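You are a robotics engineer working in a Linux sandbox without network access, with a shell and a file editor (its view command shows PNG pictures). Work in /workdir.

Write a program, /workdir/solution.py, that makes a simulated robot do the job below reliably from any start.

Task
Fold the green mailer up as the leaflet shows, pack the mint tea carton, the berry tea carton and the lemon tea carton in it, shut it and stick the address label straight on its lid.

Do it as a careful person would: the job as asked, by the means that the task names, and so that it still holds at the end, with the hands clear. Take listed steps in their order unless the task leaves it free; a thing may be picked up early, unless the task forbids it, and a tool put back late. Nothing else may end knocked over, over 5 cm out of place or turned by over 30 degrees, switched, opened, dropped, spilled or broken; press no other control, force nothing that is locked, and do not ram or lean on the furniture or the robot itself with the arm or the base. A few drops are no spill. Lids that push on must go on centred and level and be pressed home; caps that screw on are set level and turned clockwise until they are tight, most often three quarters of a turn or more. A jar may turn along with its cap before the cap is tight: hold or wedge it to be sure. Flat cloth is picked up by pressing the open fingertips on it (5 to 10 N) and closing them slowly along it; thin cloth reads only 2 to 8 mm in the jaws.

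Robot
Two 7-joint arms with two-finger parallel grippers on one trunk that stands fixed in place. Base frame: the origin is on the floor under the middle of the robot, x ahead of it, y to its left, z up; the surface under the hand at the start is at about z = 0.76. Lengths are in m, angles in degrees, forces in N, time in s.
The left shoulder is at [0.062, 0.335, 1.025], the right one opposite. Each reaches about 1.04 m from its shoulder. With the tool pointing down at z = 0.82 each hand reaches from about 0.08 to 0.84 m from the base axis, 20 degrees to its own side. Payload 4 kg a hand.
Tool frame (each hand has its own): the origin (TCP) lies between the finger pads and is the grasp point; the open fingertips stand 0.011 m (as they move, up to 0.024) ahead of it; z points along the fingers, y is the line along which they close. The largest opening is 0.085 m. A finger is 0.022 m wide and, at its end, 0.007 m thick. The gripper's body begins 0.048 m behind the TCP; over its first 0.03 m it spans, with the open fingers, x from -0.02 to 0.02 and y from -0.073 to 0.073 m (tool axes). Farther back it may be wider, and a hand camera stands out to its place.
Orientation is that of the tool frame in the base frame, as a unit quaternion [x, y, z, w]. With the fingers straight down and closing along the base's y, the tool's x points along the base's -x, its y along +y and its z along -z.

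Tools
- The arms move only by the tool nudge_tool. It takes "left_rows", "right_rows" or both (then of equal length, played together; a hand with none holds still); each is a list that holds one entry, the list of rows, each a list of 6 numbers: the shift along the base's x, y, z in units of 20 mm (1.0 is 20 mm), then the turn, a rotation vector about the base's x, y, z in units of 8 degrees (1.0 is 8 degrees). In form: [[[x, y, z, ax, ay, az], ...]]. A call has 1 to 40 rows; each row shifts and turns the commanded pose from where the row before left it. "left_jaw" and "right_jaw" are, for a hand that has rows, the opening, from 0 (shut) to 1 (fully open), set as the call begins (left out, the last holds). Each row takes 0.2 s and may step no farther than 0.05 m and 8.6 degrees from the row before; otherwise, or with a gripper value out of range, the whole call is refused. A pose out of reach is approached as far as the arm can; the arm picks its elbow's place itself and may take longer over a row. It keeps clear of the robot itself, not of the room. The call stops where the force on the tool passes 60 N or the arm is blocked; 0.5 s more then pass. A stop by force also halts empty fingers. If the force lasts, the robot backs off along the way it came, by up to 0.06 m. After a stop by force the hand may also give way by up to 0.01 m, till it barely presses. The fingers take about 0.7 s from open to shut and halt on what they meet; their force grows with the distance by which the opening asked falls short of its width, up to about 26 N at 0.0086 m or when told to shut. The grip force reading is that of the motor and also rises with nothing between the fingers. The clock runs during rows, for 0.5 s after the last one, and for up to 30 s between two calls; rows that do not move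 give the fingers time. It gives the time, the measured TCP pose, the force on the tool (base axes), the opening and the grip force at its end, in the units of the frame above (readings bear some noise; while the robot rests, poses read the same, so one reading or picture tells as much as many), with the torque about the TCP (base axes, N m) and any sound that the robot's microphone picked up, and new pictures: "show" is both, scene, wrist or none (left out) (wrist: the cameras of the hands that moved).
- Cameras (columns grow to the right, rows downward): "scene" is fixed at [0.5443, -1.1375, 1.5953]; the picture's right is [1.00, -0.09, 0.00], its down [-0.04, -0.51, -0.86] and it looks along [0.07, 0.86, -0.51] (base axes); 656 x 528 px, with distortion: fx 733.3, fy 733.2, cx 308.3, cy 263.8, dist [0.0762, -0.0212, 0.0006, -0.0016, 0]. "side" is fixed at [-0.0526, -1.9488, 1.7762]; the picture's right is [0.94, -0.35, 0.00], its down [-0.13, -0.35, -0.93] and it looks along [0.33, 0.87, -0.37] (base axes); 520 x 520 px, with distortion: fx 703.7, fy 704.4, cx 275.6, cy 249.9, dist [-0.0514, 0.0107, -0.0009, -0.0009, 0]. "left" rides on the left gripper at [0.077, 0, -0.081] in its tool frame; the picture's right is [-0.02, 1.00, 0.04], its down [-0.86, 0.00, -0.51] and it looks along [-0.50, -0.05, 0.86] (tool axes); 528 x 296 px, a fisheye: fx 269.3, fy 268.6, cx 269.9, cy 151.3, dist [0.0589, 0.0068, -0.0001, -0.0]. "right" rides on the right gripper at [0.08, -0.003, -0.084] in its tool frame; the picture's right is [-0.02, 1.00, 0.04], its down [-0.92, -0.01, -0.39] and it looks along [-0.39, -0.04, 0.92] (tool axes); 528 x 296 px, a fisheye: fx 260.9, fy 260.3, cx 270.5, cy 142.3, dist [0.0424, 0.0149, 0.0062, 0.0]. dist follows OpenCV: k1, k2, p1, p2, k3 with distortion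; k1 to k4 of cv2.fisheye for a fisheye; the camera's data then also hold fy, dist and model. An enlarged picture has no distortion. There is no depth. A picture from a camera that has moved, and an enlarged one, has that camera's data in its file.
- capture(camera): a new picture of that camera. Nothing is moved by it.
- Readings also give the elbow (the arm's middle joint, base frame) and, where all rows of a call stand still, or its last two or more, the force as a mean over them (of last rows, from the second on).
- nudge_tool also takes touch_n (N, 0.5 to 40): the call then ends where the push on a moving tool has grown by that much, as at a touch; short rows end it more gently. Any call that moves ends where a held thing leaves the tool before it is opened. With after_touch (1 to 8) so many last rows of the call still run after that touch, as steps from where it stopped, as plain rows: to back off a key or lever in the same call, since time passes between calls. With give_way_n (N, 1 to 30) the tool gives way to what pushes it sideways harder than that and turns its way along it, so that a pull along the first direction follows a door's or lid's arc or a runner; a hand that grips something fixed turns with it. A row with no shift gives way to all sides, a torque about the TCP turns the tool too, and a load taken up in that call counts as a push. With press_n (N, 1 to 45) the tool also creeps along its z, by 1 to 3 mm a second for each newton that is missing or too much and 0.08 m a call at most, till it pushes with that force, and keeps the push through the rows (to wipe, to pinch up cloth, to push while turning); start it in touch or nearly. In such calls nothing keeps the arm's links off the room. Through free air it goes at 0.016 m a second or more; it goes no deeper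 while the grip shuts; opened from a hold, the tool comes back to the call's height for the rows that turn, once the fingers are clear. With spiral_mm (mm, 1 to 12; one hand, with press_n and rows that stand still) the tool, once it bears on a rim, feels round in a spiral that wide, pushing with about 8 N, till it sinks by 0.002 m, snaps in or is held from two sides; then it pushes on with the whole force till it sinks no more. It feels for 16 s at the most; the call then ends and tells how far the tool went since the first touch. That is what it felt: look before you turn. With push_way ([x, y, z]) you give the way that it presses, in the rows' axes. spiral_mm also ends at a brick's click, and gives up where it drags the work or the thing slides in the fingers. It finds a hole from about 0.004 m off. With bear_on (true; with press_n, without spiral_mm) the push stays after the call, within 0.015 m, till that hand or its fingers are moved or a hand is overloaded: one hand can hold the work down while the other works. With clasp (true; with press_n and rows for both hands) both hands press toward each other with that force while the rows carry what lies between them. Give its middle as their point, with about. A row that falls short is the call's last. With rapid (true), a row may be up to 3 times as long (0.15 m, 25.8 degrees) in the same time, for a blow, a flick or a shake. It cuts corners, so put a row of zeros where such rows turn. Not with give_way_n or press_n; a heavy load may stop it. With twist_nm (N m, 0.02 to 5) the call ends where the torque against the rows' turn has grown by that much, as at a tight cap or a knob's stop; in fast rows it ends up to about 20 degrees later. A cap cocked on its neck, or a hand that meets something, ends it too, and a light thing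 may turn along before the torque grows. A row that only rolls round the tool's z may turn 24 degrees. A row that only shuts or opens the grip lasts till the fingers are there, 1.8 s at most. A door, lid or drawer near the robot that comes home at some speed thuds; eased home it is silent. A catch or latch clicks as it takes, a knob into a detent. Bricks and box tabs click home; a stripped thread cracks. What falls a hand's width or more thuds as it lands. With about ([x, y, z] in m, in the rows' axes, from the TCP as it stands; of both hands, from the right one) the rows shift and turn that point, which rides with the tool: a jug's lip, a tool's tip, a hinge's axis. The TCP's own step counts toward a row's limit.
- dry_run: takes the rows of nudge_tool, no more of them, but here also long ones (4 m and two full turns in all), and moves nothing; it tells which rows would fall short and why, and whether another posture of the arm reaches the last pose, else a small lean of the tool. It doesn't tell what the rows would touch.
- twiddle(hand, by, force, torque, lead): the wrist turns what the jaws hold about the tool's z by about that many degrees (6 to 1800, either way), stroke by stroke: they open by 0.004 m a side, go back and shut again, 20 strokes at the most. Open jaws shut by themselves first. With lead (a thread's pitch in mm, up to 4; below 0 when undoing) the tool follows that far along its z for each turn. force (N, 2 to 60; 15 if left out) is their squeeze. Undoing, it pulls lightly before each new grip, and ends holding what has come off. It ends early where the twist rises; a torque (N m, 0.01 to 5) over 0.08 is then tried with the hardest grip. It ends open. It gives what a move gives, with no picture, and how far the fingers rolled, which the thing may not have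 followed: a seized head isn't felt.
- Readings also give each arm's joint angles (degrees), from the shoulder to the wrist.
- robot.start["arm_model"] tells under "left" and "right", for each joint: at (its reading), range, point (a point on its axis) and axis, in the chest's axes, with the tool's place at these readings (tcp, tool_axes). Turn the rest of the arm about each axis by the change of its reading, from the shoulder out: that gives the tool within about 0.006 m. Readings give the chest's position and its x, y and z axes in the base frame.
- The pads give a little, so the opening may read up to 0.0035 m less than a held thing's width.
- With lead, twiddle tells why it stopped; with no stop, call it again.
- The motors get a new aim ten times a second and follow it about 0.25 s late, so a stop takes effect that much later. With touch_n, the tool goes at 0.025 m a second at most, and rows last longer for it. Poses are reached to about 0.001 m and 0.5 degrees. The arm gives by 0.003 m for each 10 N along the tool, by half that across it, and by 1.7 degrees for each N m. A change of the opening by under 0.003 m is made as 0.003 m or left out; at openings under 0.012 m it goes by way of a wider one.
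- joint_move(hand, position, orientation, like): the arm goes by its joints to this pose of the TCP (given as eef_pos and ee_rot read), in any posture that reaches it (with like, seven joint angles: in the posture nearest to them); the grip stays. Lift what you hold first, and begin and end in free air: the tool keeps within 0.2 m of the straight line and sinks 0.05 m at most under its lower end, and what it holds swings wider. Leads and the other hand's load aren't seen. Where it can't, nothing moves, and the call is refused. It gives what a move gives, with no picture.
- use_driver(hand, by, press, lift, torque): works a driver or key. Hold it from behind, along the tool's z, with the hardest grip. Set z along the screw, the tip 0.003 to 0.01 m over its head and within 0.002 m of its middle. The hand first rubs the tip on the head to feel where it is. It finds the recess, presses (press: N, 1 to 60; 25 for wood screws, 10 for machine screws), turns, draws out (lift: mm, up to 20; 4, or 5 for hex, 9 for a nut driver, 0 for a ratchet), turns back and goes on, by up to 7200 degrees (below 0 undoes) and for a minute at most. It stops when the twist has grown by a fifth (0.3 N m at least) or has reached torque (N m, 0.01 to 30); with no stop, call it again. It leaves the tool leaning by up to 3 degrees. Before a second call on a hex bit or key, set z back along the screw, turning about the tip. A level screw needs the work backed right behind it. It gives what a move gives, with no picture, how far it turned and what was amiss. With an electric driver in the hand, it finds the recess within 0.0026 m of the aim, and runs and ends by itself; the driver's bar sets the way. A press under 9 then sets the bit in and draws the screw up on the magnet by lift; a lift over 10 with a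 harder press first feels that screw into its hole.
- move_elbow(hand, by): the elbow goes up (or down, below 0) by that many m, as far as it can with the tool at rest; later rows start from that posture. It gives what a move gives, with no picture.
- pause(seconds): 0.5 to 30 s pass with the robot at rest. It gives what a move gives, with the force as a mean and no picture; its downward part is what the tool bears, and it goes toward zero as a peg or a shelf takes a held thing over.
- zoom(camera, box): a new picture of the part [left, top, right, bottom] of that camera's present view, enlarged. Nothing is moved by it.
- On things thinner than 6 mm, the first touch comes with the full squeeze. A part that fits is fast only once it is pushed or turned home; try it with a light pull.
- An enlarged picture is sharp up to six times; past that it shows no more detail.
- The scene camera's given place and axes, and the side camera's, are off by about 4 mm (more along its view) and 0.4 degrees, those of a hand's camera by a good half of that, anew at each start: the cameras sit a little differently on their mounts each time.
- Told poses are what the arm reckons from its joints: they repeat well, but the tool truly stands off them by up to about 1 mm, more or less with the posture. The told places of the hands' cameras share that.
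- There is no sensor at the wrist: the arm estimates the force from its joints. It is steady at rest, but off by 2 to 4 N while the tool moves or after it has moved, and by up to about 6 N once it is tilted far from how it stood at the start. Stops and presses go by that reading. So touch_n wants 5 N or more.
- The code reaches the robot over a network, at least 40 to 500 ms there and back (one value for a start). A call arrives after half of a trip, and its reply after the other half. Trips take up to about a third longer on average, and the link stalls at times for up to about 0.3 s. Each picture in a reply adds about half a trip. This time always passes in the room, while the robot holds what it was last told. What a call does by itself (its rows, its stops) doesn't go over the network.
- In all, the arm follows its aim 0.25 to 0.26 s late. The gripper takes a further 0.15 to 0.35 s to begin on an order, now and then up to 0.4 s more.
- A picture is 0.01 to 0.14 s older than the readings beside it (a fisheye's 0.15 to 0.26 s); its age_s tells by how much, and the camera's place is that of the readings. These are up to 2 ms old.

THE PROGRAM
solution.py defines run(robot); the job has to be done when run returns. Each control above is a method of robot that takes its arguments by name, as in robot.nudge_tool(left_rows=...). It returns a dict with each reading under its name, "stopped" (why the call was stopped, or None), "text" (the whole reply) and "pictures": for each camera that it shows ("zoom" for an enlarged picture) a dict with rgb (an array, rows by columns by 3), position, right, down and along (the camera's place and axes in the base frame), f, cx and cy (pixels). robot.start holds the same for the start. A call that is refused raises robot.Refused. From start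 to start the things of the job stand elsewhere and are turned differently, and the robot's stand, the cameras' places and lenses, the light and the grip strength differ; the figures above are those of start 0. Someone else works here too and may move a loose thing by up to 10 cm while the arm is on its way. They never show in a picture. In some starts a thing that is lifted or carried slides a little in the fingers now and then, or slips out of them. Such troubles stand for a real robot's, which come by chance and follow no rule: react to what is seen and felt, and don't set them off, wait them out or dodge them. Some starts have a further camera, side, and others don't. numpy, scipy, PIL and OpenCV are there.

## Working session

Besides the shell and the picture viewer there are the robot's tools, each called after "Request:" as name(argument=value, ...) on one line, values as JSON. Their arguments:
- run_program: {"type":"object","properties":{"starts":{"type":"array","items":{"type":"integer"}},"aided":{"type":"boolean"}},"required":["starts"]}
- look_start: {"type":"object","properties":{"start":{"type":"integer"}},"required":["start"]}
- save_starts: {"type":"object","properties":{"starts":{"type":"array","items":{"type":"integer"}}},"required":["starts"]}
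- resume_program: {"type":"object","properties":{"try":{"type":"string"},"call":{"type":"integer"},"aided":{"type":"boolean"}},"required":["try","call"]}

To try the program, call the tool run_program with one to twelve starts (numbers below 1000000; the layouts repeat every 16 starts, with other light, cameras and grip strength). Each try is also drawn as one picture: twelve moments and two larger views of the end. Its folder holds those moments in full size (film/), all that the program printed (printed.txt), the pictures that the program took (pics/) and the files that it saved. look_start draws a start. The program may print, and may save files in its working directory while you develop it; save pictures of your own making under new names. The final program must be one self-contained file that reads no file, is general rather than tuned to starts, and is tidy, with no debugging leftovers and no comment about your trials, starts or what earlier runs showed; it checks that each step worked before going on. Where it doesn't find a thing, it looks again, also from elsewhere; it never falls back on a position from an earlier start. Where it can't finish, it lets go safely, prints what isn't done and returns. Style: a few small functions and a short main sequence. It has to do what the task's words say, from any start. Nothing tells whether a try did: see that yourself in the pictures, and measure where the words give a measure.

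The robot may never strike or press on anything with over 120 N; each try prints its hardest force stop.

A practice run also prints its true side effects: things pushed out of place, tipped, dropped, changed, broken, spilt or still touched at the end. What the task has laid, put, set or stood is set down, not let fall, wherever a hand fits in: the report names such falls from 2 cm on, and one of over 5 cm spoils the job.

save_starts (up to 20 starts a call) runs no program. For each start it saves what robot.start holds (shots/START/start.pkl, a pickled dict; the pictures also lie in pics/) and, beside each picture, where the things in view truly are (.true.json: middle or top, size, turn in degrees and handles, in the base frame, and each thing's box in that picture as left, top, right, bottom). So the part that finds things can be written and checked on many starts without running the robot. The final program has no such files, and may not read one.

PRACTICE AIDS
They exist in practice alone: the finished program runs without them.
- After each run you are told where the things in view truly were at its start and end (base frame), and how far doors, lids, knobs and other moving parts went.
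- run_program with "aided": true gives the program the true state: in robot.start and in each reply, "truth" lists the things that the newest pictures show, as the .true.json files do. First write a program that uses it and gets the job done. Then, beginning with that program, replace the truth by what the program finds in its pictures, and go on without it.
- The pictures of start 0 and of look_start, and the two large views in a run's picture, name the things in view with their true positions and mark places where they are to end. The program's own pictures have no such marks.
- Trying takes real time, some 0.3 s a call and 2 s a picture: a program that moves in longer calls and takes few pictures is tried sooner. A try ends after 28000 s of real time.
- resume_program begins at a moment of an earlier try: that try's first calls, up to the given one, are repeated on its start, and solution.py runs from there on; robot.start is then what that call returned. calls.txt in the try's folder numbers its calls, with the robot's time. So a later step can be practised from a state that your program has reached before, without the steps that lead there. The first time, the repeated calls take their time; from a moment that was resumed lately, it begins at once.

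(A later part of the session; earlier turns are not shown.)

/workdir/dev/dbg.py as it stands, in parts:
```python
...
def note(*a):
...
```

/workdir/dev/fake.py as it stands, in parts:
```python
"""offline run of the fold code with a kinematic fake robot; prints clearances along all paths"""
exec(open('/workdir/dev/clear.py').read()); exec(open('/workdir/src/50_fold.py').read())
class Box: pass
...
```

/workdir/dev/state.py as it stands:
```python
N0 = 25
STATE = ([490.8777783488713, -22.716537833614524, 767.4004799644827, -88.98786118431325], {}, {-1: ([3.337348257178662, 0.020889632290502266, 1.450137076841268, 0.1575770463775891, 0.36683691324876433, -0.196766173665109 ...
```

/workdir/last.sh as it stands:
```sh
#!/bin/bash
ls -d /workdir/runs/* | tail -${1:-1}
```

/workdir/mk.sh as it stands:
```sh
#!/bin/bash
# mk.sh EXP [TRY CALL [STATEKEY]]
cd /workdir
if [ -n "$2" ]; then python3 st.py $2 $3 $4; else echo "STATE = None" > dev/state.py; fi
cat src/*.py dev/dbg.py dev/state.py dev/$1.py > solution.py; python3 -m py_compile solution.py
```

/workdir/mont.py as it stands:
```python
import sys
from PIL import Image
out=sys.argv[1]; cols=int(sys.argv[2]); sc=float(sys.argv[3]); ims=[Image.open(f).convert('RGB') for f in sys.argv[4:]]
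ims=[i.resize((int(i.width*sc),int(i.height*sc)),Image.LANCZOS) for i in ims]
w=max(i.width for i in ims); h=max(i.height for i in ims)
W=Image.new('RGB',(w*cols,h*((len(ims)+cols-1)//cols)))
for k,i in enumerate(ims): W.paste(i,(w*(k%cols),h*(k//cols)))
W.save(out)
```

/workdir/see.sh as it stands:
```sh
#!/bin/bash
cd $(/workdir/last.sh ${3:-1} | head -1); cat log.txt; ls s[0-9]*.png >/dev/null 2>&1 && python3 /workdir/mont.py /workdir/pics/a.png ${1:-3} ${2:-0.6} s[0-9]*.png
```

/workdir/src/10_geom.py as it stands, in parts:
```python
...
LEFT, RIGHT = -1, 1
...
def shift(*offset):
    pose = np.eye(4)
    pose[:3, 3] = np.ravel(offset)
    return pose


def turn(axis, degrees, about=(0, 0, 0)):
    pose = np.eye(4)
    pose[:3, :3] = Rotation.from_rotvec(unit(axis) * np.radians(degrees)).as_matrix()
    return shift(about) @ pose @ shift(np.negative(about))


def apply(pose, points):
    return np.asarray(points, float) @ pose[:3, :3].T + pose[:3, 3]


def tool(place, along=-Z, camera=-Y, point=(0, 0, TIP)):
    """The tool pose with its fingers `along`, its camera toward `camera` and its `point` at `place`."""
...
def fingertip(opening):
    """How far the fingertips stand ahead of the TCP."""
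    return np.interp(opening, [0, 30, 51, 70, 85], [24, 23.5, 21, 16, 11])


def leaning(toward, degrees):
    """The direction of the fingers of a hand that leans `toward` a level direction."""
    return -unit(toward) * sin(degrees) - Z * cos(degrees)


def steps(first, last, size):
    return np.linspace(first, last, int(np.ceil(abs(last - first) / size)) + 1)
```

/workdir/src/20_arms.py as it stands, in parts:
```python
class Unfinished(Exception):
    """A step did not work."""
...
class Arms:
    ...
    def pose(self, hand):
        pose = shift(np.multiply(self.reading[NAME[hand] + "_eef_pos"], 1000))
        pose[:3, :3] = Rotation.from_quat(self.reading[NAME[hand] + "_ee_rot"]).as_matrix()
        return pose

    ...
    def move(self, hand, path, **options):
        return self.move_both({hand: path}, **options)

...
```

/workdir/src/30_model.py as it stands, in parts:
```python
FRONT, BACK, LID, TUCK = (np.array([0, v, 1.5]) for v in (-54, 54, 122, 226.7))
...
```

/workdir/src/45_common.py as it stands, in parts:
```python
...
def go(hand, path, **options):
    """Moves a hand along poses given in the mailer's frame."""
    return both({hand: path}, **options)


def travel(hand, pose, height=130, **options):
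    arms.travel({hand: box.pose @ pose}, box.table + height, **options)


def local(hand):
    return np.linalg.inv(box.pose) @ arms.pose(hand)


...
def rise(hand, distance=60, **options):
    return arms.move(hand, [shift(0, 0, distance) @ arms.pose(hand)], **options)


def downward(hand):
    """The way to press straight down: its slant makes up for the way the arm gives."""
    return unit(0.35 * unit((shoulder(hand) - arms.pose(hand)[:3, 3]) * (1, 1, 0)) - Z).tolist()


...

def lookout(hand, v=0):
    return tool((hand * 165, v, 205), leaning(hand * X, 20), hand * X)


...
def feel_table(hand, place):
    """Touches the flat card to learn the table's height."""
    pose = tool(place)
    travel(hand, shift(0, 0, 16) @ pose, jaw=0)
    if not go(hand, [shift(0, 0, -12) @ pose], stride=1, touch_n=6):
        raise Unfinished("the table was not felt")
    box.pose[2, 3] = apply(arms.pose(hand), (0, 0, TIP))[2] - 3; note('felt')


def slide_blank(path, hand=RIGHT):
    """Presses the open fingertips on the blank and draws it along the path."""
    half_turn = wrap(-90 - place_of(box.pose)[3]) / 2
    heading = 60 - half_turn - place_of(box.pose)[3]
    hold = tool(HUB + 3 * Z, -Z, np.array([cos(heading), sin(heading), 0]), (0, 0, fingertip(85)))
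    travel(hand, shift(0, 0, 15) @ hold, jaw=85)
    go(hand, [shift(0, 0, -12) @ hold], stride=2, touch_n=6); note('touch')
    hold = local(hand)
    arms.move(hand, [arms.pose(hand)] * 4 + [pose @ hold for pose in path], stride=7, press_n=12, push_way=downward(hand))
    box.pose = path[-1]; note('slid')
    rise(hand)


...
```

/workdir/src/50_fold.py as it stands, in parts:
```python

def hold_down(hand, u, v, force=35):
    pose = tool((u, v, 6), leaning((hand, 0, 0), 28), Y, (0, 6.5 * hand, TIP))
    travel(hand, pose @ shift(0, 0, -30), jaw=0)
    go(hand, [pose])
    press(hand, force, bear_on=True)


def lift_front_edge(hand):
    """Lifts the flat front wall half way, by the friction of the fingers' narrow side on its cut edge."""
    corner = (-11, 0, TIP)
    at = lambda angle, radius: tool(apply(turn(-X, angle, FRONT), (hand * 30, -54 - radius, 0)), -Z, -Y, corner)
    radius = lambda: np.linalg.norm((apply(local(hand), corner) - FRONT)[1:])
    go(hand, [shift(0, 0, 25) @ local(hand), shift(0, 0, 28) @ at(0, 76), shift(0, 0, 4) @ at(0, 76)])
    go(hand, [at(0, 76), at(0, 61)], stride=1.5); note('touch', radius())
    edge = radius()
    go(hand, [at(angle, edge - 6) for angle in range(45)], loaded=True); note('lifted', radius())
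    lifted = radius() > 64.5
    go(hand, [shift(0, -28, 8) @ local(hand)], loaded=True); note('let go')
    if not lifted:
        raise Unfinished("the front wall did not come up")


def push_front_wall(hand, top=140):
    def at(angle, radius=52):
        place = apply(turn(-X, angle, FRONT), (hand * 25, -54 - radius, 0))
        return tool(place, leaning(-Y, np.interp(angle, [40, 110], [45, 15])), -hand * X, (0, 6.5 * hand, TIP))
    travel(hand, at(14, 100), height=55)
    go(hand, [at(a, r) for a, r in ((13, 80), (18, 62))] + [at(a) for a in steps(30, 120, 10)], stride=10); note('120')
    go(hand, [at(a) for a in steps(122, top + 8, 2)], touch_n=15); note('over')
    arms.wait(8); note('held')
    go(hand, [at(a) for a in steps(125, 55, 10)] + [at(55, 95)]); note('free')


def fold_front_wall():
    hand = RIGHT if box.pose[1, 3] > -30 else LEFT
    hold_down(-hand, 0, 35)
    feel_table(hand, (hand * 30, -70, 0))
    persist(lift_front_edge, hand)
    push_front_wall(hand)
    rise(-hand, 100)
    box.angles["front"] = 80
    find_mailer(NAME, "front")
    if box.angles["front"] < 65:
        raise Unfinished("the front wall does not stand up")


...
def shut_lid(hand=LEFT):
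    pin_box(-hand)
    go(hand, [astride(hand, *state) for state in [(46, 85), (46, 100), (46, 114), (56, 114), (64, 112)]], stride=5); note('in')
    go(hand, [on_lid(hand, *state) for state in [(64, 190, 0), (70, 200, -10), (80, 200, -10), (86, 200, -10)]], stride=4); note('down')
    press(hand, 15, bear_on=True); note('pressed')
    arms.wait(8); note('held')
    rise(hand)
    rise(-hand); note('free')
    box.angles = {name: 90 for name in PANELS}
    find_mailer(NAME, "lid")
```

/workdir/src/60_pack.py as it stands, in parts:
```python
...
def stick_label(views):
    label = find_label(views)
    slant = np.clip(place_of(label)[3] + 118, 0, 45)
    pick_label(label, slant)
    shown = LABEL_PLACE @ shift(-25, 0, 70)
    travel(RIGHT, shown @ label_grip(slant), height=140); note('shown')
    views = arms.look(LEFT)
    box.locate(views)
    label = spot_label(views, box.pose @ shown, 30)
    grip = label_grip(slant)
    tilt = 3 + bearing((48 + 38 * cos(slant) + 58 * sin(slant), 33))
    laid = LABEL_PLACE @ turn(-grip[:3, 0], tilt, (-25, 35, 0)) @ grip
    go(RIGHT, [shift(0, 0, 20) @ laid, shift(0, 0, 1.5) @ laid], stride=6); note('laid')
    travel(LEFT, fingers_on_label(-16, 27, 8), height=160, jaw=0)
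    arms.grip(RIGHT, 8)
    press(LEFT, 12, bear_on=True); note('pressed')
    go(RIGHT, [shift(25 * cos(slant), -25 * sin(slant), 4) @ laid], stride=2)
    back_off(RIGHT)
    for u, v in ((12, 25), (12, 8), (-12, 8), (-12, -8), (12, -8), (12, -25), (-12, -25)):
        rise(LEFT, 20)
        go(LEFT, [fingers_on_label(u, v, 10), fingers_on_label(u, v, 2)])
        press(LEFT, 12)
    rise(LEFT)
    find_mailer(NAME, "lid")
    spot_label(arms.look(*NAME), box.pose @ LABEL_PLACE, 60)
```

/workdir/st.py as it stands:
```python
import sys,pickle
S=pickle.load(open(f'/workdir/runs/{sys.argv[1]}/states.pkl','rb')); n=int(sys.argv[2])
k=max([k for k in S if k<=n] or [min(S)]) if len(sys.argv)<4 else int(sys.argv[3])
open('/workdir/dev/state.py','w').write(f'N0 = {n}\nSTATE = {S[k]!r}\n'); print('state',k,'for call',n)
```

```bash
cd /workdir && python3 - <<'EOF'
p='/workdir/src/50_fold.py'; s=open(p).read()
a=s.index('def lift_front_edge'); b=s.index('def push_front_wall')
s=s[:a]+'''def lift_front_edge(hand):
    """Lifts the flat front wall half way, by the friction of a finger's pad on its cut edge."""
    corner = (0, -hand * 42.5, fingertip(85))
    at = lambda angle, radius: tool(apply(turn(-X, angle, FRONT), (hand * 26, -54 - radius, 0.2)), leaning(-Y, 6), -hand * X, corner)
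    radius = lambda: np.linalg.norm((apply(local(hand), corner) - FRONT)[1:])
    travel(hand, shift(0, 0, 4) @ at(0, 76), height=45, jaw=85)
    go(hand, [at(0, 76), at(0, 61)], stride=1.5); note('touch', radius())
    edge = radius()
    go(hand, [at(angle, edge - 10) for angle in steps(0, 50, 1.3)], loaded=True); note('lifted', radius())
    lifted = radius() > edge - 6
    go(hand, [shift(0, -28, 8) @ local(hand)], loaded=True); note('let go')
    if not lifted:
        raise Unfinished("the front wall did not come up")


'''+s[b:]
s=s.replace("def hold_down(hand, u, v, force=35)","def hold_down(hand, u, v, force=43)")
open(p,'w').write(s)
p='/workdir/src/45_common.py'; s=open(p).read()
s=s.replace("pose = tool(place)\n","pose = tool(place, -Z, -hand * X)\n")
open(p,'w').write(s)
EOF
./mk.sh x1
```

```text
(no output)
```

Request:
run_program(starts=[20], aided=true)

```text
start 20: the program ran to its end; ended at 111 s after 41 calls; force stops 0; side effects: none; picture: runs/046_start20/film.png
truly, at the start (base frame, m): green mailer middle [0.508, -0.015, 0.769], turned -87.0 degrees; mint tea carton middle [0.686, 0.309, 0.784], turned -83.0 degrees; green mailer inside top [0.512, -0.014, 0.77], turned -87.0 degrees; berry tea carton middle [0.533, 0.317, 0.784], turned 121.0 degrees; lemon tea carton middle [0.619, 0.327, 0.784], turned 86.0 degrees; address label middle [0.482, -0.356, 0.843], turned -75.0 degrees; green mailer right front ear middle [0.427, -0.127, 0.769], turned to -0.0 degrees (shut 90.0, open 0.0); green mailer front wall middle [0.421, -0.019, 0.769], turned to 0.0 degrees (shut 90.0, open 0.0); green mailer right outer wall middle [0.514, -0.137, 0.769], turned to -0.0 degrees (shut 90.0, open 0.0); green mailer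 right wall top middle [0.516, -0.174, 0.769], turned to 0.0 degrees (shut 90.0, open 0.0); green mailer right inner wall middle [0.517, -0.211, 0.769], turned to 0.0 degrees (shut 90.0, open 0.0); green mailer right back ear middle [0.6, -0.119, 0.769], turned to 0.0 degrees (shut 90.0, open 0.0); green mailer back wall middle [0.596, -0.011, 0.769], turned to -0.0 degrees (shut 90.0, open 0.0); green mailer left inner wall middle [0.499, 0.182, 0.769], turned to 0.0 degrees (shut 90.0, open 0.0); green mailer left front ear middle [0.417, 0.09, 0.769], turned to -0.0 degrees (shut 90.0, open 0.0); tea carton board middle [0.606, 0.322, 0.771], turned 88.0 degrees
truly, at the end (base frame, m): green mailer middle [0.486, -0.018, 0.769], turned -88.0 degrees; mint tea carton middle [0.686, 0.309, 0.784], turned -83.0 degrees; green mailer inside top [0.49, -0.018, 0.77], turned -88.0 degrees; berry tea carton middle [0.533, 0.317, 0.784], turned 121.0 degrees; lemon tea carton middle [0.619, 0.327, 0.784], turned 86.0 degrees; address label middle [0.482, -0.356, 0.843], turned -75.0 degrees; green mailer left wall top middle [0.482, 0.141, 0.769], turned to -0.0 degrees (shut 90.0, open 0.0); green mailer right wall top middle [0.49, -0.178, 0.769], turned to -0.0 degrees (shut 90.0, open 0.0); green mailer right inner wall middle [0.491, -0.215, 0.769], turned to -0.0 degrees (shut 90.0, open 0.0); green mailer left inner wall middle [0.481, 0.178, 0.769], turned to -0.0 degrees (shut 90.0, open 0.0); green mailer left outer wall middle [0.483, 0.104, 0.769], turned to 0.0 degrees (shut 90.0, open 0.0); green mailer right outer wall middle [0.489, -0.141, 0.769], turned to 0.0 degrees (shut 90.0, open 0.0); green mailer left back ear middle [0.57, 0.093, 0.769], turned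 to 0.0 degrees (shut 90.0, open 0.0); label feeder middle [0.528, -0.343, 0.805], turned -75.0 degrees; green mailer left front ear middle [0.398, 0.088, 0.778], turned to 0.0 degrees (shut 90.0, open 0.0); green mailer right front ear middle [0.404, -0.129, 0.778], turned to 0.0 degrees (shut 90.0, open 0.0)
truly, parts that move: green mailer right front ear turns from 90 (shut) to 0 (open) degrees: -0 at the start, -0 to -0 on the way, 0 at the end; green mailer front wall turns from 90 (shut) to 0 (open) degrees: 0 at the start, 0 to 44.7 on the way, 17.5 at the end; green mailer right outer wall turns from 90 (shut) to 0 (open) degrees: -0 at the start, -0 to -0 on the way, 0 at the end; green mailer right wall top turns from 90 (shut) to 0 (open) degrees: 0 at the start, 0 to 0 on the way, -0 at the end; green mailer right inner wall turns from 90 (shut) to 0 (open) degrees: 0 at the start, 0 to 0 on the way, -0 at the end; green mailer right back ear turns from 90 (shut) to 0 (open) degrees: 0 at the start, 0 to 0 on the way, 0 at the end; green mailer back wall turns from 90 (shut) to 0 (open) degrees: -0 at the start, -0 to -0 on the way, 0 at the end; green mailer left inner wall turns from 90 (shut) to 0 (open) degrees: 0 at the start, 0 to 0 on the way, -0 at the end
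```

```bash
cd /workdir && ./see.sh
```

```text
#8 [0] see mailer q=1.00 [508.5 -14.5 764.8 -87.4] err [-0.5  0.5 -2.2 -0.4] tilt 0 
   goal [485.  -22.5 764.8 -90. ]
#10 22s touch r F(-1,2,2) e(0,0,0) w85.3 box(1,-0,4,0,t0)  
#11 24s slid r F(-3,3,7) e(0,0,0) w86.0 box(1,6,4,1,t0)  
#14 32s felt r F(-1,1,2) e(0,0,0) w0.0 box(1,5,2,1,t0)  
#18 [1] see mailer q=0.97 [490.5 -22.9 767.3 -88.7] err [-0.1  0.5  0.3  0.3] tilt 0  | 
#23 60s felt r F(-0,2,1) e(0,0,0) w0.0 box(0,-0,2,-0,t0)  
#25 66s touch 66.83815463658938 r F(-2,-9,2) e(1,-6,-0) w85.3 box(0,-0,2,-0,t0)  
#26 75s lifted 65.35757602638985 r F(1,-12,7) e(1,-8,3) w85.7 box(0,1,2,-0,t0) F=45 
#27 76s let go r F(-0,2,1) e(1,0,1) w84.7 box(0,1,2,-0,t0) F=18 
#29 86s 120 r F(-1,1,-1) e(1,0,0) w84.7 box(0,1,2,-0,t0) F=18 
#30 90s over r F(3,-1,3) e(2,-1,2) w85.3 box(0,1,2,-0,t0) F=18 
#31 98s held r F(4,-1,3) e(2,-0,2) w85.3 box(0,1,2,-0,t0) F=18 
#32 101s free r F(-1,1,-0) e(-3,-1,-1) w84.7 box(0,1,2,-0,t0) F=18 
#37 [2] see mailer q=0.80 [485.4 -18.3 767.3 -88.5] err [ 0.3 -0.6  0.3 -0.5] tilt 0 front=43 | 
<run_path>.Unfinished: the front wall does not stand up ['run1153', 'main1180', 'fold_front_wall680']
      all: 
```

```bash
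cd /workdir && python3 - <<'EOF'
p='/workdir/src/50_fold.py'; s=open(p).read()
s=s.replace("travel(hand, at(14, 100), height=55)","rise(hand, 10, jaw=0)\n    travel(hand, at(14, 100), height=55)")
s=s.replace("    rise(-hand, 100)\n","    ease_off(-hand)\n")
s=s.replace("    rise(hand)\n    rise(-hand); note('free')","    ease_off(hand)\n    ease_off(-hand); note('free')")
open(p,'w').write(s)
p='/workdir/src/45_common.py'; s=open(p).read()
s=s.replace('''def lookout(''','''def ease_off(hand, distance=60):
    """Ends a press by going back the way it came."""
    arms.move(hand, [shift(np.multiply(downward(hand), -distance)) @ arms.pose(hand)])


def lookout(''')
s=s.replace("note('slid')\n    rise(hand)","note('slid')\n    ease_off(hand)")
open(p,'w').write(s)
p='/workdir/src/60_pack.py'; s=open(p).read()
s=s.replace("        rise(LEFT, 20)\n","        ease_off(LEFT, 20)\n").replace("    rise(LEFT)\n    find_mailer","    ease_off(LEFT)\n    find_mailer")
open(p,'w').write(s)
EOF
./mk.sh x1
```

```text
(no output)
```

Request:
run_program(starts=[20], aided=true)

```text
start 20: the program ran to its end; ended at 429 s after 168 calls; force stops 0; side effects: none; picture: runs/047_start20/film.png
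truly, at the start (base frame, m): green mailer middle [0.508, -0.015, 0.769], turned -87.0 degrees; mint tea carton middle [0.686, 0.309, 0.784], turned -83.0 degrees; green mailer inside top [0.512, -0.014, 0.77], turned -87.0 degrees; berry tea carton middle [0.533, 0.317, 0.784], turned 121.0 degrees; lemon tea carton middle [0.619, 0.327, 0.784], turned 86.0 degrees; address label middle [0.482, -0.356, 0.843], turned -75.0 degrees; green mailer right front ear middle [0.427, -0.127, 0.769], turned to -0.0 degrees (shut 90.0, open 0.0); green mailer front wall middle [0.421, -0.019, 0.769], turned to 0.0 degrees (shut 90.0, open 0.0); green mailer right outer wall middle [0.514, -0.137, 0.769], turned to -0.0 degrees (shut 90.0, open 0.0); green mailer right wall top middle [0.516, -0.174, 0.769], turned to 0.0 degrees (shut 90.0, open 0.0); green mailer right inner wall middle [0.517, -0.211, 0.769], turned to 0.0 degrees (shut 90.0, open 0.0); green mailer right back ear middle [0.6, -0.119, 0.769], turned to 0.0 degrees (shut 90.0, open 0.0); green mailer back wall middle [0.596, -0.011, 0.769], turned to -0.0 degrees (shut 90.0, open 0.0); green mailer left inner wall middle [0.499, 0.182, 0.769], turned to 0.0 degrees (shut 90.0, open 0.0); green mailer left front ear middle [0.417, 0.09, 0.769], turned to -0.0 degrees (shut 90.0, open 0.0); tea carton board middle [0.606, 0.322, 0.771], turned 88.0 degrees
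truly, at the end (base frame, m): green mailer middle [0.524, -0.022, 0.769], turned -90.0 degrees; mint tea carton middle [0.686, 0.309, 0.784], turned -83.0 degrees; green mailer inside top [0.528, -0.022, 0.77], turned -90.0 degrees; berry tea carton middle [0.533, 0.317, 0.784], turned 121.0 degrees; lemon tea carton middle [0.619, 0.327, 0.784], turned 86.0 degrees; address label middle [0.482, -0.356, 0.843], turned -75.0 degrees; green mailer left lid wing middle [0.615, 0.08, 0.88], turned to -1.3 degrees (shut 90.0, open 0.0); green mailer right lid wing middle [0.615, -0.124, 0.88], turned to 0.9 degrees (shut 90.0, open 0.0); green mailer tuck flap middle [0.659, -0.022, 0.95], turned to -0.0 degrees (shut 90.0, open 0.0); green mailer right wall top middle [0.524, -0.107, 0.837], turned to 78.3 degrees (shut 90.0, open 0.0); green mailer lid middle [0.615, -0.022, 0.88], turned to -24.8 degrees (shut 90.0, open 0.0); green mailer left back ear middle [0.559, 0.063, 0.804], turned to 90.1 degrees (shut 90.0, open 0.0); green mailer right back ear middle [0.558, -0.107, 0.804], turned to 89.6 degrees (shut 90.0, open 0.0); green mailer right outer wall middle [0.524, -0.11, 0.803], turned to 89.7 degrees (shut 90.0, open 0.0); green mailer right inner wall middle [0.524, -0.103, 0.805], turned to 101.0 degrees (shut 90.0, open 0.0); green mailer left inner wall middle [0.524, 0.175, 0.777], turned to -0.2 degrees (shut 90.0, open 0.0)
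truly, parts that move: green mailer right front ear turns from 90 (shut) to 0 (open) degrees: -0 at the start, -17.1 to 151.6 on the way, 89.5 at the end; green mailer front wall turns from 90 (shut) to 0 (open) degrees: 0 at the start, 0 to 142.7 on the way, 90.5 at the end; green mailer right outer wall turns from 90 (shut) to 0 (open) degrees: -0 at the start, -0 to 90.5 on the way, 89.7 at the end; green mailer right wall top turns from 90 (shut) to 0 (open) degrees: 0 at the start, -2.5 to 95 on the way, 78.3 at the end; green mailer right inner wall turns from 90 (shut) to 0 (open) degrees: 0 at the start, -15.8 to 106.6 on the way, 101 at the end; green mailer right back ear turns from 90 (shut) to 0 (open) degrees: 0 at the start, -1 to 152.9 on the way, 89.6 at the end; green mailer back wall turns from 90 (shut) to 0 (open) degrees: -0 at the start, -0 to 137.5 on the way, 82.4 at the end; green mailer left inner wall turns from 90 (shut) to 0 (open) degrees: 0 at the start, -0.2 to 0 on the way, -0.2 at the end
```

```bash
cd /workdir && ./see.sh
```

```text
#8 [0] see mailer q=1.00 [508.5 -14.5 764.8 -87.4] err [-0.5  0.5 -2.2 -0.4] tilt 0 
   goal [485.  -22.5 764.8 -90. ]
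#10 22s touch r F(-1,1,2) e(0,0,0) w85.3 box(1,-0,4,0,t0)  
#11 24s slid r F(-3,4,8) e(0,0,0) w86.0 box(1,6,4,1,t0)  
#14 32s felt r F(-0,1,3) e(0,0,0) w0.0 box(2,6,2,1,t0)  
#18 [1] see mailer q=0.97 [490.7 -23.1 767.1 -88.9] err [-0.9 -0.2  0.1  0.1] tilt 0  | 
#23 60s felt r F(-0,1,1) e(0,0,0) w0.0 box(1,0,2,-0,t0)  
#25 66s touch 67.07064442438909 r F(-2,-9,2) e(-0,-6,-0) w85.7 box(1,0,2,-0,t0)  
#26 75s lifted 65.47859780415558 r F(0,-13,7) e(-0,-8,2) w85.7 box(1,0,2,-0,t0) F=45 
#27 76s let go r F(0,1,2) e(1,-1,0) w85.3 box(1,0,2,-0,t0) F=17 
#30 87s 120 r F(0,-1,1) e(0,-1,1) w0.0 box(1,0,2,-0,t0) F=117 
#31 91s over r F(1,-5,8) e(0,-1,3) w0.0 box(1,0,2,-0,t0) F=142 Lfe=-13 Rfe=-13 
#32 99s held r F(1,-4,7) e(0,-0,3) w0.0 box(1,0,2,-0,t0) F=143 Lfe=-17 Rfe=-17 
#33 102s free r F(0,2,-1) e(-0,0,-3) w0.0 box(1,0,2,-0,t0) F=84 Lfe=-5 Rfe=-5 
#38 [2] see mailer q=0.84 [490.4 -23.1 767.1 -88.8] err [ 0.1 -0.6  0.1  0.2] tilt 0 front=85 | Lfe=-5 Rfe=-5
#41 122s taken r F(-1,1,1) e(0,-1,-1) w2.7 box(-0,-1,2,-0,t0) F=88 Lfe=-5 Rfe=-5 
#42 124s rolled r F(-2,-1,1) e(-0,1,1) w2.7 box(17,-1,88,-0,t26) F=78 Lfe=-5 Rfe=-5 Ro=4 Rt=2 
#43 129s beside l F(-2,1,2) e(1,1,0) w70.4 box(17,-1,88,-0,t26) F=78 Lfe=-5 Rfe=-5 Ri=2 Ro=4 Rt=2 
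#45 132s lid held l F(-2,-2,3) e(0,-1,-0) w2.7 box(17,-1,88,-0,t26) F=78 Lfe=-5 Rfe=-5 Ro=5 Rt=2 
#46 134s bent r F(-1,-4,-0) e(0,-3,0) w3.1 box(13,-5,77,1,t19) B=2 F=108 Rfe=-5 
#47 137s half r F(3,-10,2) e(0,-4,-0) w3.1 box(-0,-7,8,1,t6) B=42 F=100 lid=-5 Rfe=-5 Ro=2 
#48 141s upright r F(5,-5,1) e(1,4,-0) w3.1 box(1,4,2,-0,t0) B=119 F=80 lid=-38 Rfe=-5 
#49 145s over [1.3 3.7 4.3] r F(1,-1,1) e(0,0,0) w2.7 box(-0,-2,2,-0,t0) B=138 F=72 Lbe=-6 Lfe=-5 lid=-48 Rfe=-5 
#51 156s rest r F(1,-2,0) e(-0,2,0) w3.1 box(-0,2,2,-0,t0) B=88 F=88 lid=-38 Rfe=-5 
#55 161s alone l F(-5,2,3) e(-1,0,0) w70.7 box(-1,0,2,0,t0) B=73 F=88 Lfe=-5 lid=-26 Rfe=-5 
#58 170s taken l F(1,-0,-1) e(-0,0,0) w2.7 box(-1,0,2,0,t0) B=72 F=88 Rfe=-5 
#59 174s 90 l F(-2,0,-1) e(-0,-0,0) w2.7 box(-0,0,2,0,t0) B=71 F=88 Lfe=90 Rfe=-5 
#60 176s ear l F(-2,0,-1) e(-1,2,1) w3.1 box(1,-1,2,-1,t0) B=70 F=88 Lfe=150 Rfe=-5 
#64 187s free l F(1,-0,-2) e(-1,-1,1) w29.9 box(-1,0,2,0,t0) B=69 F=88 Lfe=89 Rfe=-5 
#67 195s taken l F(-0,-1,2) e(0,0,0) w3.1 box(-1,-1,2,0,t0) B=71 F=88 Lfe=89 Rfe=-5 
#68 198s 90 l F(-0,1,-1) e(-1,0,1) w2.7 box(-0,-2,2,0,t0) B=71 F=88 Lbe=90 Lfe=89 lid=-24 Rfe=-5 
#69 200s ear l F(0,-0,4) e(-0,-0,1) w2.7 box(1,-1,2,0,t0) B=72 F=88 Lbe=153 Lfe=89 lid=-24 Rfe=-5 
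#73 211s free l F(2,-1,-1) e(-1,-0,-0) w29.9 box(-1,0,2,0,t0) B=71 F=88 Lbe=90 Lfe=89 lid=-24 Rfe=-5 
#76 220s taken l F(-2,-1,1) e(-0,0,1) w2.7 box(-1,0,2,0,t0) B=70 F=88 Lbe=90 Lfe=89 Rfe=-5 
#82 234s taken r F(1,0,-0) e(0,0,0) w2.7 box(-1,0,2,0,t0) B=68 F=88 Lbe=90 Lfe=88 
#83 237s 90 r F(-0,3,0) e(-0,-1,1) w2.7 box(-0,-1,2,-1,t0) B=68 F=88 Lbe=90 Lfe=88 Rfe=91 
#84 240s ear r F(-3,3,2) e(-1,1,0) w3.1 box(-1,-1,2,0,t0) B=68 F=88 Lbe=90 Lfe=88 Rfe=152 
#88 252s free r F(-0,1,1) e(1,-1,-1) w29.9 box(-1,0,2,0,t0) B=67 F=88 Lbe=90 Lfe=88 Rfe=89 
#91 260s taken r F(-0,2,1) e(1,-0,0) w2.7 box(-1,0,2,0,t0) F=88 Lbe=90 Lfe=88 Rfe=89 
#92 263s 90 r F(-2,-0,1) e(-0,-0,1) w3.1 box(-1,0,2,0,t0) B=71 F=88 Lbe=90 Lfe=88 Rbe=90 Rfe=89 
#93 265s ear r F(-1,-1,3) e(-0,0,1) w3.1 box(-0,0,2,-1,t0) B=70 F=88 Lbe=90 Lfe=88 lid=-23 Rbe=153 Rfe=89 
#97 276s free r F(0,2,0) e(2,1,-3) w29.9 box(-1,0,2,0,t0) B=71 F=88 Lbe=90 Lfe=88 lid=-23 Rbe=90 Rfe=89 
#99 281s tipped l F(0,0,3) e(-0,-0,0) w2.7 box(-7,-1,33,0,t20) B=70 F=88 Lbe=90 Lfe=88 Lo=20 Rfe=89 
#100 283s tipped r F(3,1,3) e(2,2,1) w0.0 box(-9,0,32,0,t20) B=70 F=88 Lbe=90 Lfe=88 Lo=20 Rfe=89 
#101 285s level l F(-1,0,6) e(1,-0,1) w2.7 box(1,0,2,0,t0) B=70 F=88 Lbe=90 Lfe=88 Lo=7 Rfe=89 Ri=7 Ro=34 Rt=8 
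#102 290s up r F(-0,1,1) e(0,1,1) w0.0 box(-0,0,2,0,t0) F=88 Lbe=90 Lfe=88 Lo=7 Rbe=90 Rfe=89 Ri=6 Ro=82 Rt=6 
#104 299s free r F(-0,0,1) e(-0,-0,-1) w0.0 box(1,0,2,0,t0) B=69 F=88 Lbe=90 Lfe=88 Lo=7 Rfe=89 Ro=45 
#108 308s taken r F(-2,0,1) e(1,-0,0) w2.7 box(1,0,2,0,t0) B=68 F=88 Lbe=90 Lfe=88 Lo=7 Rbe=90 Rfe=89 Ro=44 
#113 321s tipped r F(-1,0,0) e(0,0,1) w2.7 box(9,0,2,0,t1) B=67 F=88 Lfe=88 Rbe=90 Rfe=89 Ro=38 
#114 323s tipped l F(-0,-2,3) e(0,0,0) w0.0 box(9,0,2,0,t0) F=88 Lfe=88 Lo=4 Rbe=90 Rfe=89 Ro=38 
#115 325s level r F(5,-2,27) e(1,3,13) w2.7 box(-8,5,2,0,t0) F=87 Lbe=90 Lfe=88 Lo=4 Rbe=90 Rfe=89 Ro=38 
#116 329s up l F(-0,0,2) e(-0,1,0) w0.0 box(-8,5,2,0,t0) F=87 Lbe=90 Lfe=88 Lo=4 Rbe=90 Rfe=89 Ro=38 
#118 339s free l F(-1,-1,2) e(1,-0,-1) w0.0 box(-8,5,2,0,t0) F=87 Lbe=90 Lfe=88 Lo=4 Rbe=90 Rfe=89 Ro=38 
#122 348s taken l F(-8,0,3) e(-3,1,-1) w4.1 box(-7,7,2,-2,t1) B=74 F=87 Lbe=90 lid=-31 Rbe=90 Rfe=89 Ro=38 
#123 350s square l F(-11,4,3) e(-3,2,0) w3.7 box(-6,7,4,-2,t2) B=91 F=89 Lbe=90 lid=-39 Rbe=90 Rfe=89 Ro=38 
#125 353s borne [ 3.8  4.8 12.2] l F(-5,4,12) e(-0,0,4) w3.7 box(-6,6,2,-2,t0) B=90 F=87 Lbe=90 lid=-36 Rbe=90 Rfe=89 Ro=38 
#127 356s alone r F(-1,0,1) e(0,-1,-0) w44.9 box(-5,6,2,-1,t0) F=85 Lbe=90 lid=-36 Rbe=90 Rfe=89 Ro=38 
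#129 364s up r F(6,-3,19) e(3,2,10) w0.0 box(-9,8,2,-2,t0) Lbe=90 lid=-38 Rbe=93 Rfe=92 Ri=-16 Ro=90 Rt=-2 
#130 365s open r F(0,0,0) e(0,1,0) w62.6 box(-6,6,2,-2,t0) Lbe=90 lid=-37 Rbe=91 Rfe=90 Ri=2 Ro=90 Rt=7 
#131 370s down r F(-1,0,2) e(0,-0,1) w62.9 box(-4,6,2,-1,t0) B=90 F=85 Lbe=90 lid=-36 Rbe=89 Rfe=90 Ri=56 Ro=89 Rt=95 
#132 372s pinched r F(1,-0,8) e(2,0,4) w9.2 box(1,6,2,0,t0) B=88 F=85 Lbe=90 lid=-34 Rbe=90 Rfe=90 Ri=107 Ro=90 Rt=74 
#133 374s pressed r F(6,-10,38) e(0,0,0) w9.2 box(1,6,2,0,t0) B=88 F=85 Lbe=90 lid=-34 Rbe=90 Rfe=90 Ri=104 Ro=90 Rt=76 
#136 378s again r F(3,-1,1) e(-1,-1,-21) w9.2 box(-1,4,2,0,t0) B=88 F=85 Lbe=90 lid=-34 Rbe=90 Rfe=90 Ri=103 Ro=90 Rt=78 
#141 392s up l F(0,-2,-0) e(0,1,2) w0.0 box(-2,4,2,0,t0) B=87 F=85 Lbe=90 Lfe=88 Rbe=90 Rfe=90 Ri=103 Ro=90 Rt=78 
#142 394s open l F(0,-1,-0) e(-0,1,1) w62.6 box(-2,4,2,0,t0) B=87 F=85 Lbe=90 Lfe=88 Rbe=90 Rfe=90 Ri=103 Ro=90 Rt=78 
#143 399s down l F(1,-0,-0) e(-0,-0,-0) w61.9 box(-2,4,2,0,t0) F=85 Lbe=90 Lfe=88 Lo=4 Rbe=90 Rfe=90 Ri=103 Ro=90 Rt=78 
#144 400s pinched l F(-1,-1,-1) e(-1,-0,-1) w3.1 box(-1,4,2,0,t0) F=85 Lbe=91 Lfe=91 Lo=4 Rbe=90 Rfe=90 Ri=103 Ro=90 Rt=78 
#145 403s pressed l F(-7,-11,40) e(0,0,0) w3.7 box(-1,4,2,0,t0) F=91 Lbe=93 Lfe=93 Lo=4 Rbe=90 Rfe=90 Ri=102 Ro=90 Rt=78 
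#148 407s again l F(-2,-2,-2) e(-1,-3,-23) w3.1 box(-1,4,2,0,t0) F=91 Lbe=90 Lfe=90 Lo=4 Rbe=90 Rfe=90 Ri=102 Ro=90 Rt=78 
#156 [3] see mailer q=0.44 [530.8 -21.4 767.1 -90.3] err [-0.6  6.8  0.1 -0.3] tilt 0 lid=-34 | Lbe=90 Lfe=89 Rbe=90 Rfe=90 Ri=101 Ro=90 Rt=78
#156 [4] see mailer q=0.44 [530.8 -21.3 767.1 -90.3] err [-0.7  6.8  0.1 -0.3] tilt 0 lid=-34 | Lbe=90 Lfe=89 Rbe=90 Rfe=90 Ri=101 Ro=90 Rt=78
#156 [5] see mailer q=0.44 [530.8 -21.3 767.1 -90.3] err [-0.7  6.8  0.1 -0.3] tilt 0 lid=-34 | Lbe=90 Lfe=89 Rbe=90 Rfe=90 Ri=101 Ro=90 Rt=78
#160 [6] see mailer q=0.46 [523.2 -22.1 767.1 -89.8] err [ 0.1 -0.8  0.1  0.2] tilt 0 lid=-37 | Lbe=90 Lfe=89 Rfe=90 Ri=101 Ro=90 Rt=78
#160 [7] see mailer q=0.47 [523.2 -22.1 767.1 -89.8] err [ 0.1 -0.8  0.1  0.2] tilt 0 lid=-37 | Lbe=90 Lfe=89 Rfe=90 Ri=101 Ro=90 Rt=78
#160 [8] see mailer q=0.46 [523.2 -22.1 767.1 -89.8] err [ 0.1 -0.8  0.1  0.2] tilt 0 lid=-37 | Lbe=90 Lfe=89 Rfe=90 Ri=101 Ro=90 Rt=78
#164 [9] see mailer q=0.37 [527.2 -20.8 767.1 -90.8] err [-1.2  3.2  0.1 -0.8] tilt 0 lid=-36 | Lbe=90 lid=-25 Rbe=90 Ri=101 Ro=90 Rt=78
#164 [10] see mailer q=0.34 [527.8 -20.4 767.1 -90.7] err [-1.6  3.8  0.1 -0.7] tilt 0 lid=-36 | Lbe=90 lid=-25 Rbe=90 Ri=101 Ro=90 Rt=78
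#164 [11] see mailer q=0.33 [528.1 -20.3 767.1 -90.7] err [-1.7  4.1  0.1 -0.7] tilt 0 lid=-36 | Lbe=90 lid=-25 Rbe=90 Ri=101 Ro=90 Rt=78
<run_path>.Unfinished: the mailer was not seen in the shape that it should have by now ['run1159', 'main1191', 'pack_cartons1004', 'find_mailer581']
      all: Lbe=90 lid=-25 Rbe=90 Ri=101 Ro=90 Rt=78
```

```bash
cd /workdir; tail -8 runs/024_start4/log.txt | cut -c1-170; echo; cat runs/025_start4/log.txt | cut -c1-170 | head -20; echo; grep -E "pinched|pressed|again|click" runs/026_start4/log.txt | cut -c1-170
```

```text
#112 341s (42, 88, 20) r F(-0,1,-1) e(0,0,-0) w62.0 box(-0,-1,2,0,t0) F=84 lid=-35 Ri=13 Ro=90 Rt=54
#113 342s (39, 72, 20) r F(-3,3,2) e(-1,0,0) w62.0 box(-0,-1,2,0,t0) F=84 lid=-35 Ri=12 Ro=90 Rt=74
#114 344s (42, 55, 15) r F(-4,1,1) e(1,-0,0) w62.4 box(-0,-1,2,0,t0) F=84 lid=-35 Ri=16 Ro=88 Rt=94
#115 345s (46, 38, 6) r F(-3,-1,1) e(0,-0,-0) w62.0 box(-0,-1,2,0,t0) B=88 F=85 lid=-35 Ri=37 Ro=88 Rt=94
#116 346s (50.8, 22, 0) r F(-3,-0,2) e(-0,-0,0) w62.0 box(-0,-1,2,0,t0) B=88 F=85 lid=-35 Ri=52 Ro=89 Rt=95
      all: B=88 F=85 lid=-35 Ri=52 Ro=89 Rt=95
#122 351s pinched r F(2,-1,6) e(3,-1,2) w9.6 box(3,-1,2,1,t0) B=87 F=85 lid=-34 Ri=109 Ro=90 Rt=72
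      all: B=87 F=85 lid=-34 Ri=108 Ro=90 Rt=72

#116 346s start r F(-3,-0,2) e(0,0,0) w62.0 box(-0,-1,2,0,t0) B=88 F=85 lid=-35 Ri=52 Ro=89 Rt=95
#117 348s 45 r F(-4,-0,1) e(-1,-0,-2) w45.6 box(1,-1,2,0,t0) B=88 F=85 lid=-35 Ri=61 Ro=89 Rt=96
#118 350s 30 r F(-4,0,-2) e(-1,1,-1) w30.8 box(2,0,2,1,t0) B=88 F=85 lid=-35 Ri=67 Ro=89 Rt=95
#119 351s 20 r F(-5,0,1) e(-2,1,-0) w23.7 box(4,-1,2,1,t0) B=88 F=85 lid=-35 Ri=72 Ro=89 Rt=92
#120 353s 15 r F(-2,-0,3) e(-0,1,1) w20.0 box(4,-1,2,1,t0) B=88 F=85 lid=-35 Ri=85 Ro=89 Rt=83
#121 355s 12 r F(-1,-1,4) e(1,1,1) w18.5 box(4,-1,2,1,t0) B=88 F=85 lid=-35 Ri=90 Ro=89 Rt=79
#122 356s pinch r F(3,-1,8) e(4,0,1) w9.6 box(3,-1,2,1,t0) B=88 F=85 lid=-35 Ri=109 Ro=90 Rt=71
#123 358s open r F(-2,1,-1) e(4,0,1) w30.0 box(3,-1,2,1,t0) B=88 F=84 lid=-35 Ri=102 Ro=90 Rt=77
#124 360s pinch r F(-2,1,-1) e(4,-0,1) w9.6 box(3,-1,2,1,t0) B=88 F=84 lid=-35 Ri=102 Ro=90 Rt=78
#125 362s down r F(5,-3,9) e(3,0,4) w9.6 box(2,-1,2,1,t0) B=88 F=84 lid=-35 Ri=102 Ro=90 Rt=78
#126 363s down r F(6,-4,13) e(3,0,7) w9.6 box(2,0,2,1,t0) B=88 F=84 lid=-35 Ri=102 Ro=90 Rt=79
#127 364s down r F(7,-6,22) e(3,0,10) w9.6 box(2,0,2,1,t0) B=88 F=84 lid=-35 Ri=101 Ro=90 Rt=80
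   ! 128 nudge_tool ['heard: click, click']
#128 366s down r F(7,-6,26) e(3,0,13) w9.6 box(2,0,2,1,t0) B=88 F=86 lid=-35 Ri=101 Ro=90 Rt=80
#129 367s down r F(8,-8,30) e(2,0,16) w9.6 box(2,0,2,1,t0) B=88 F=86 lid=-35 Ri=101 Ro=90 Rt=80
#130 370s open r F(-2,0,-0) e(3,1,16) w30.4 box(2,0,2,1,t0) B=88 F=88 lid=-36 Ri=99 Ro=90 Rt=80
#131 373s wait r F(-2,0,-0) e(3,1,16) w30.4 box(2,0,2,1,t0) B=88 F=88 lid=-36 Ri=99 Ro=90 Rt=80

#117 348s pinched r F(1,-2,5) e(3,-0,1) w9.6 box(3,-1,2,1,t0) B=87 F=84 lid=-34 Ri=109 Ro=90 Rt=71
   ! 118 nudge_tool ['heard: click, click']
#118 351s pressed r F(8,-13,38) e(0,0,0) w9.6 box(2,-1,2,1,t0) B=87 F=85 lid=-34 Ri=99 Ro=90 Rt=81
#121 356s again r F(5,-3,3) e(0,-1,-19) w9.6 box(-0,-1,2,0,t0) B=88 F=88 lid=-35 Ri=98 Ro=90 Rt=82
#128 380s pinched l F(-0,-3,4) e(-1,-0,2) w9.6 box(-2,3,2,-1,t0) F=88 Li=107 Lo=90 Lt=74 Ri=98 Ro=90 Rt=82
   ! 129 nudge_tool ['heard: click, click']
#129 382s pressed l F(-6,-11,38) e(0,0,0) w9.6 box(-2,3,2,-1,t0) F=88 Li=98 Lo=90 Lt=83 Ri=98 Ro=90 Rt=82
#132 388s again l F(-4,-1,0) e(0,-0,-20) w10.0 box(0,3,2,-1,t0) F=89 Li=97 Lo=90 Lt=83 Ri=98 Ro=90 Rt=82
```

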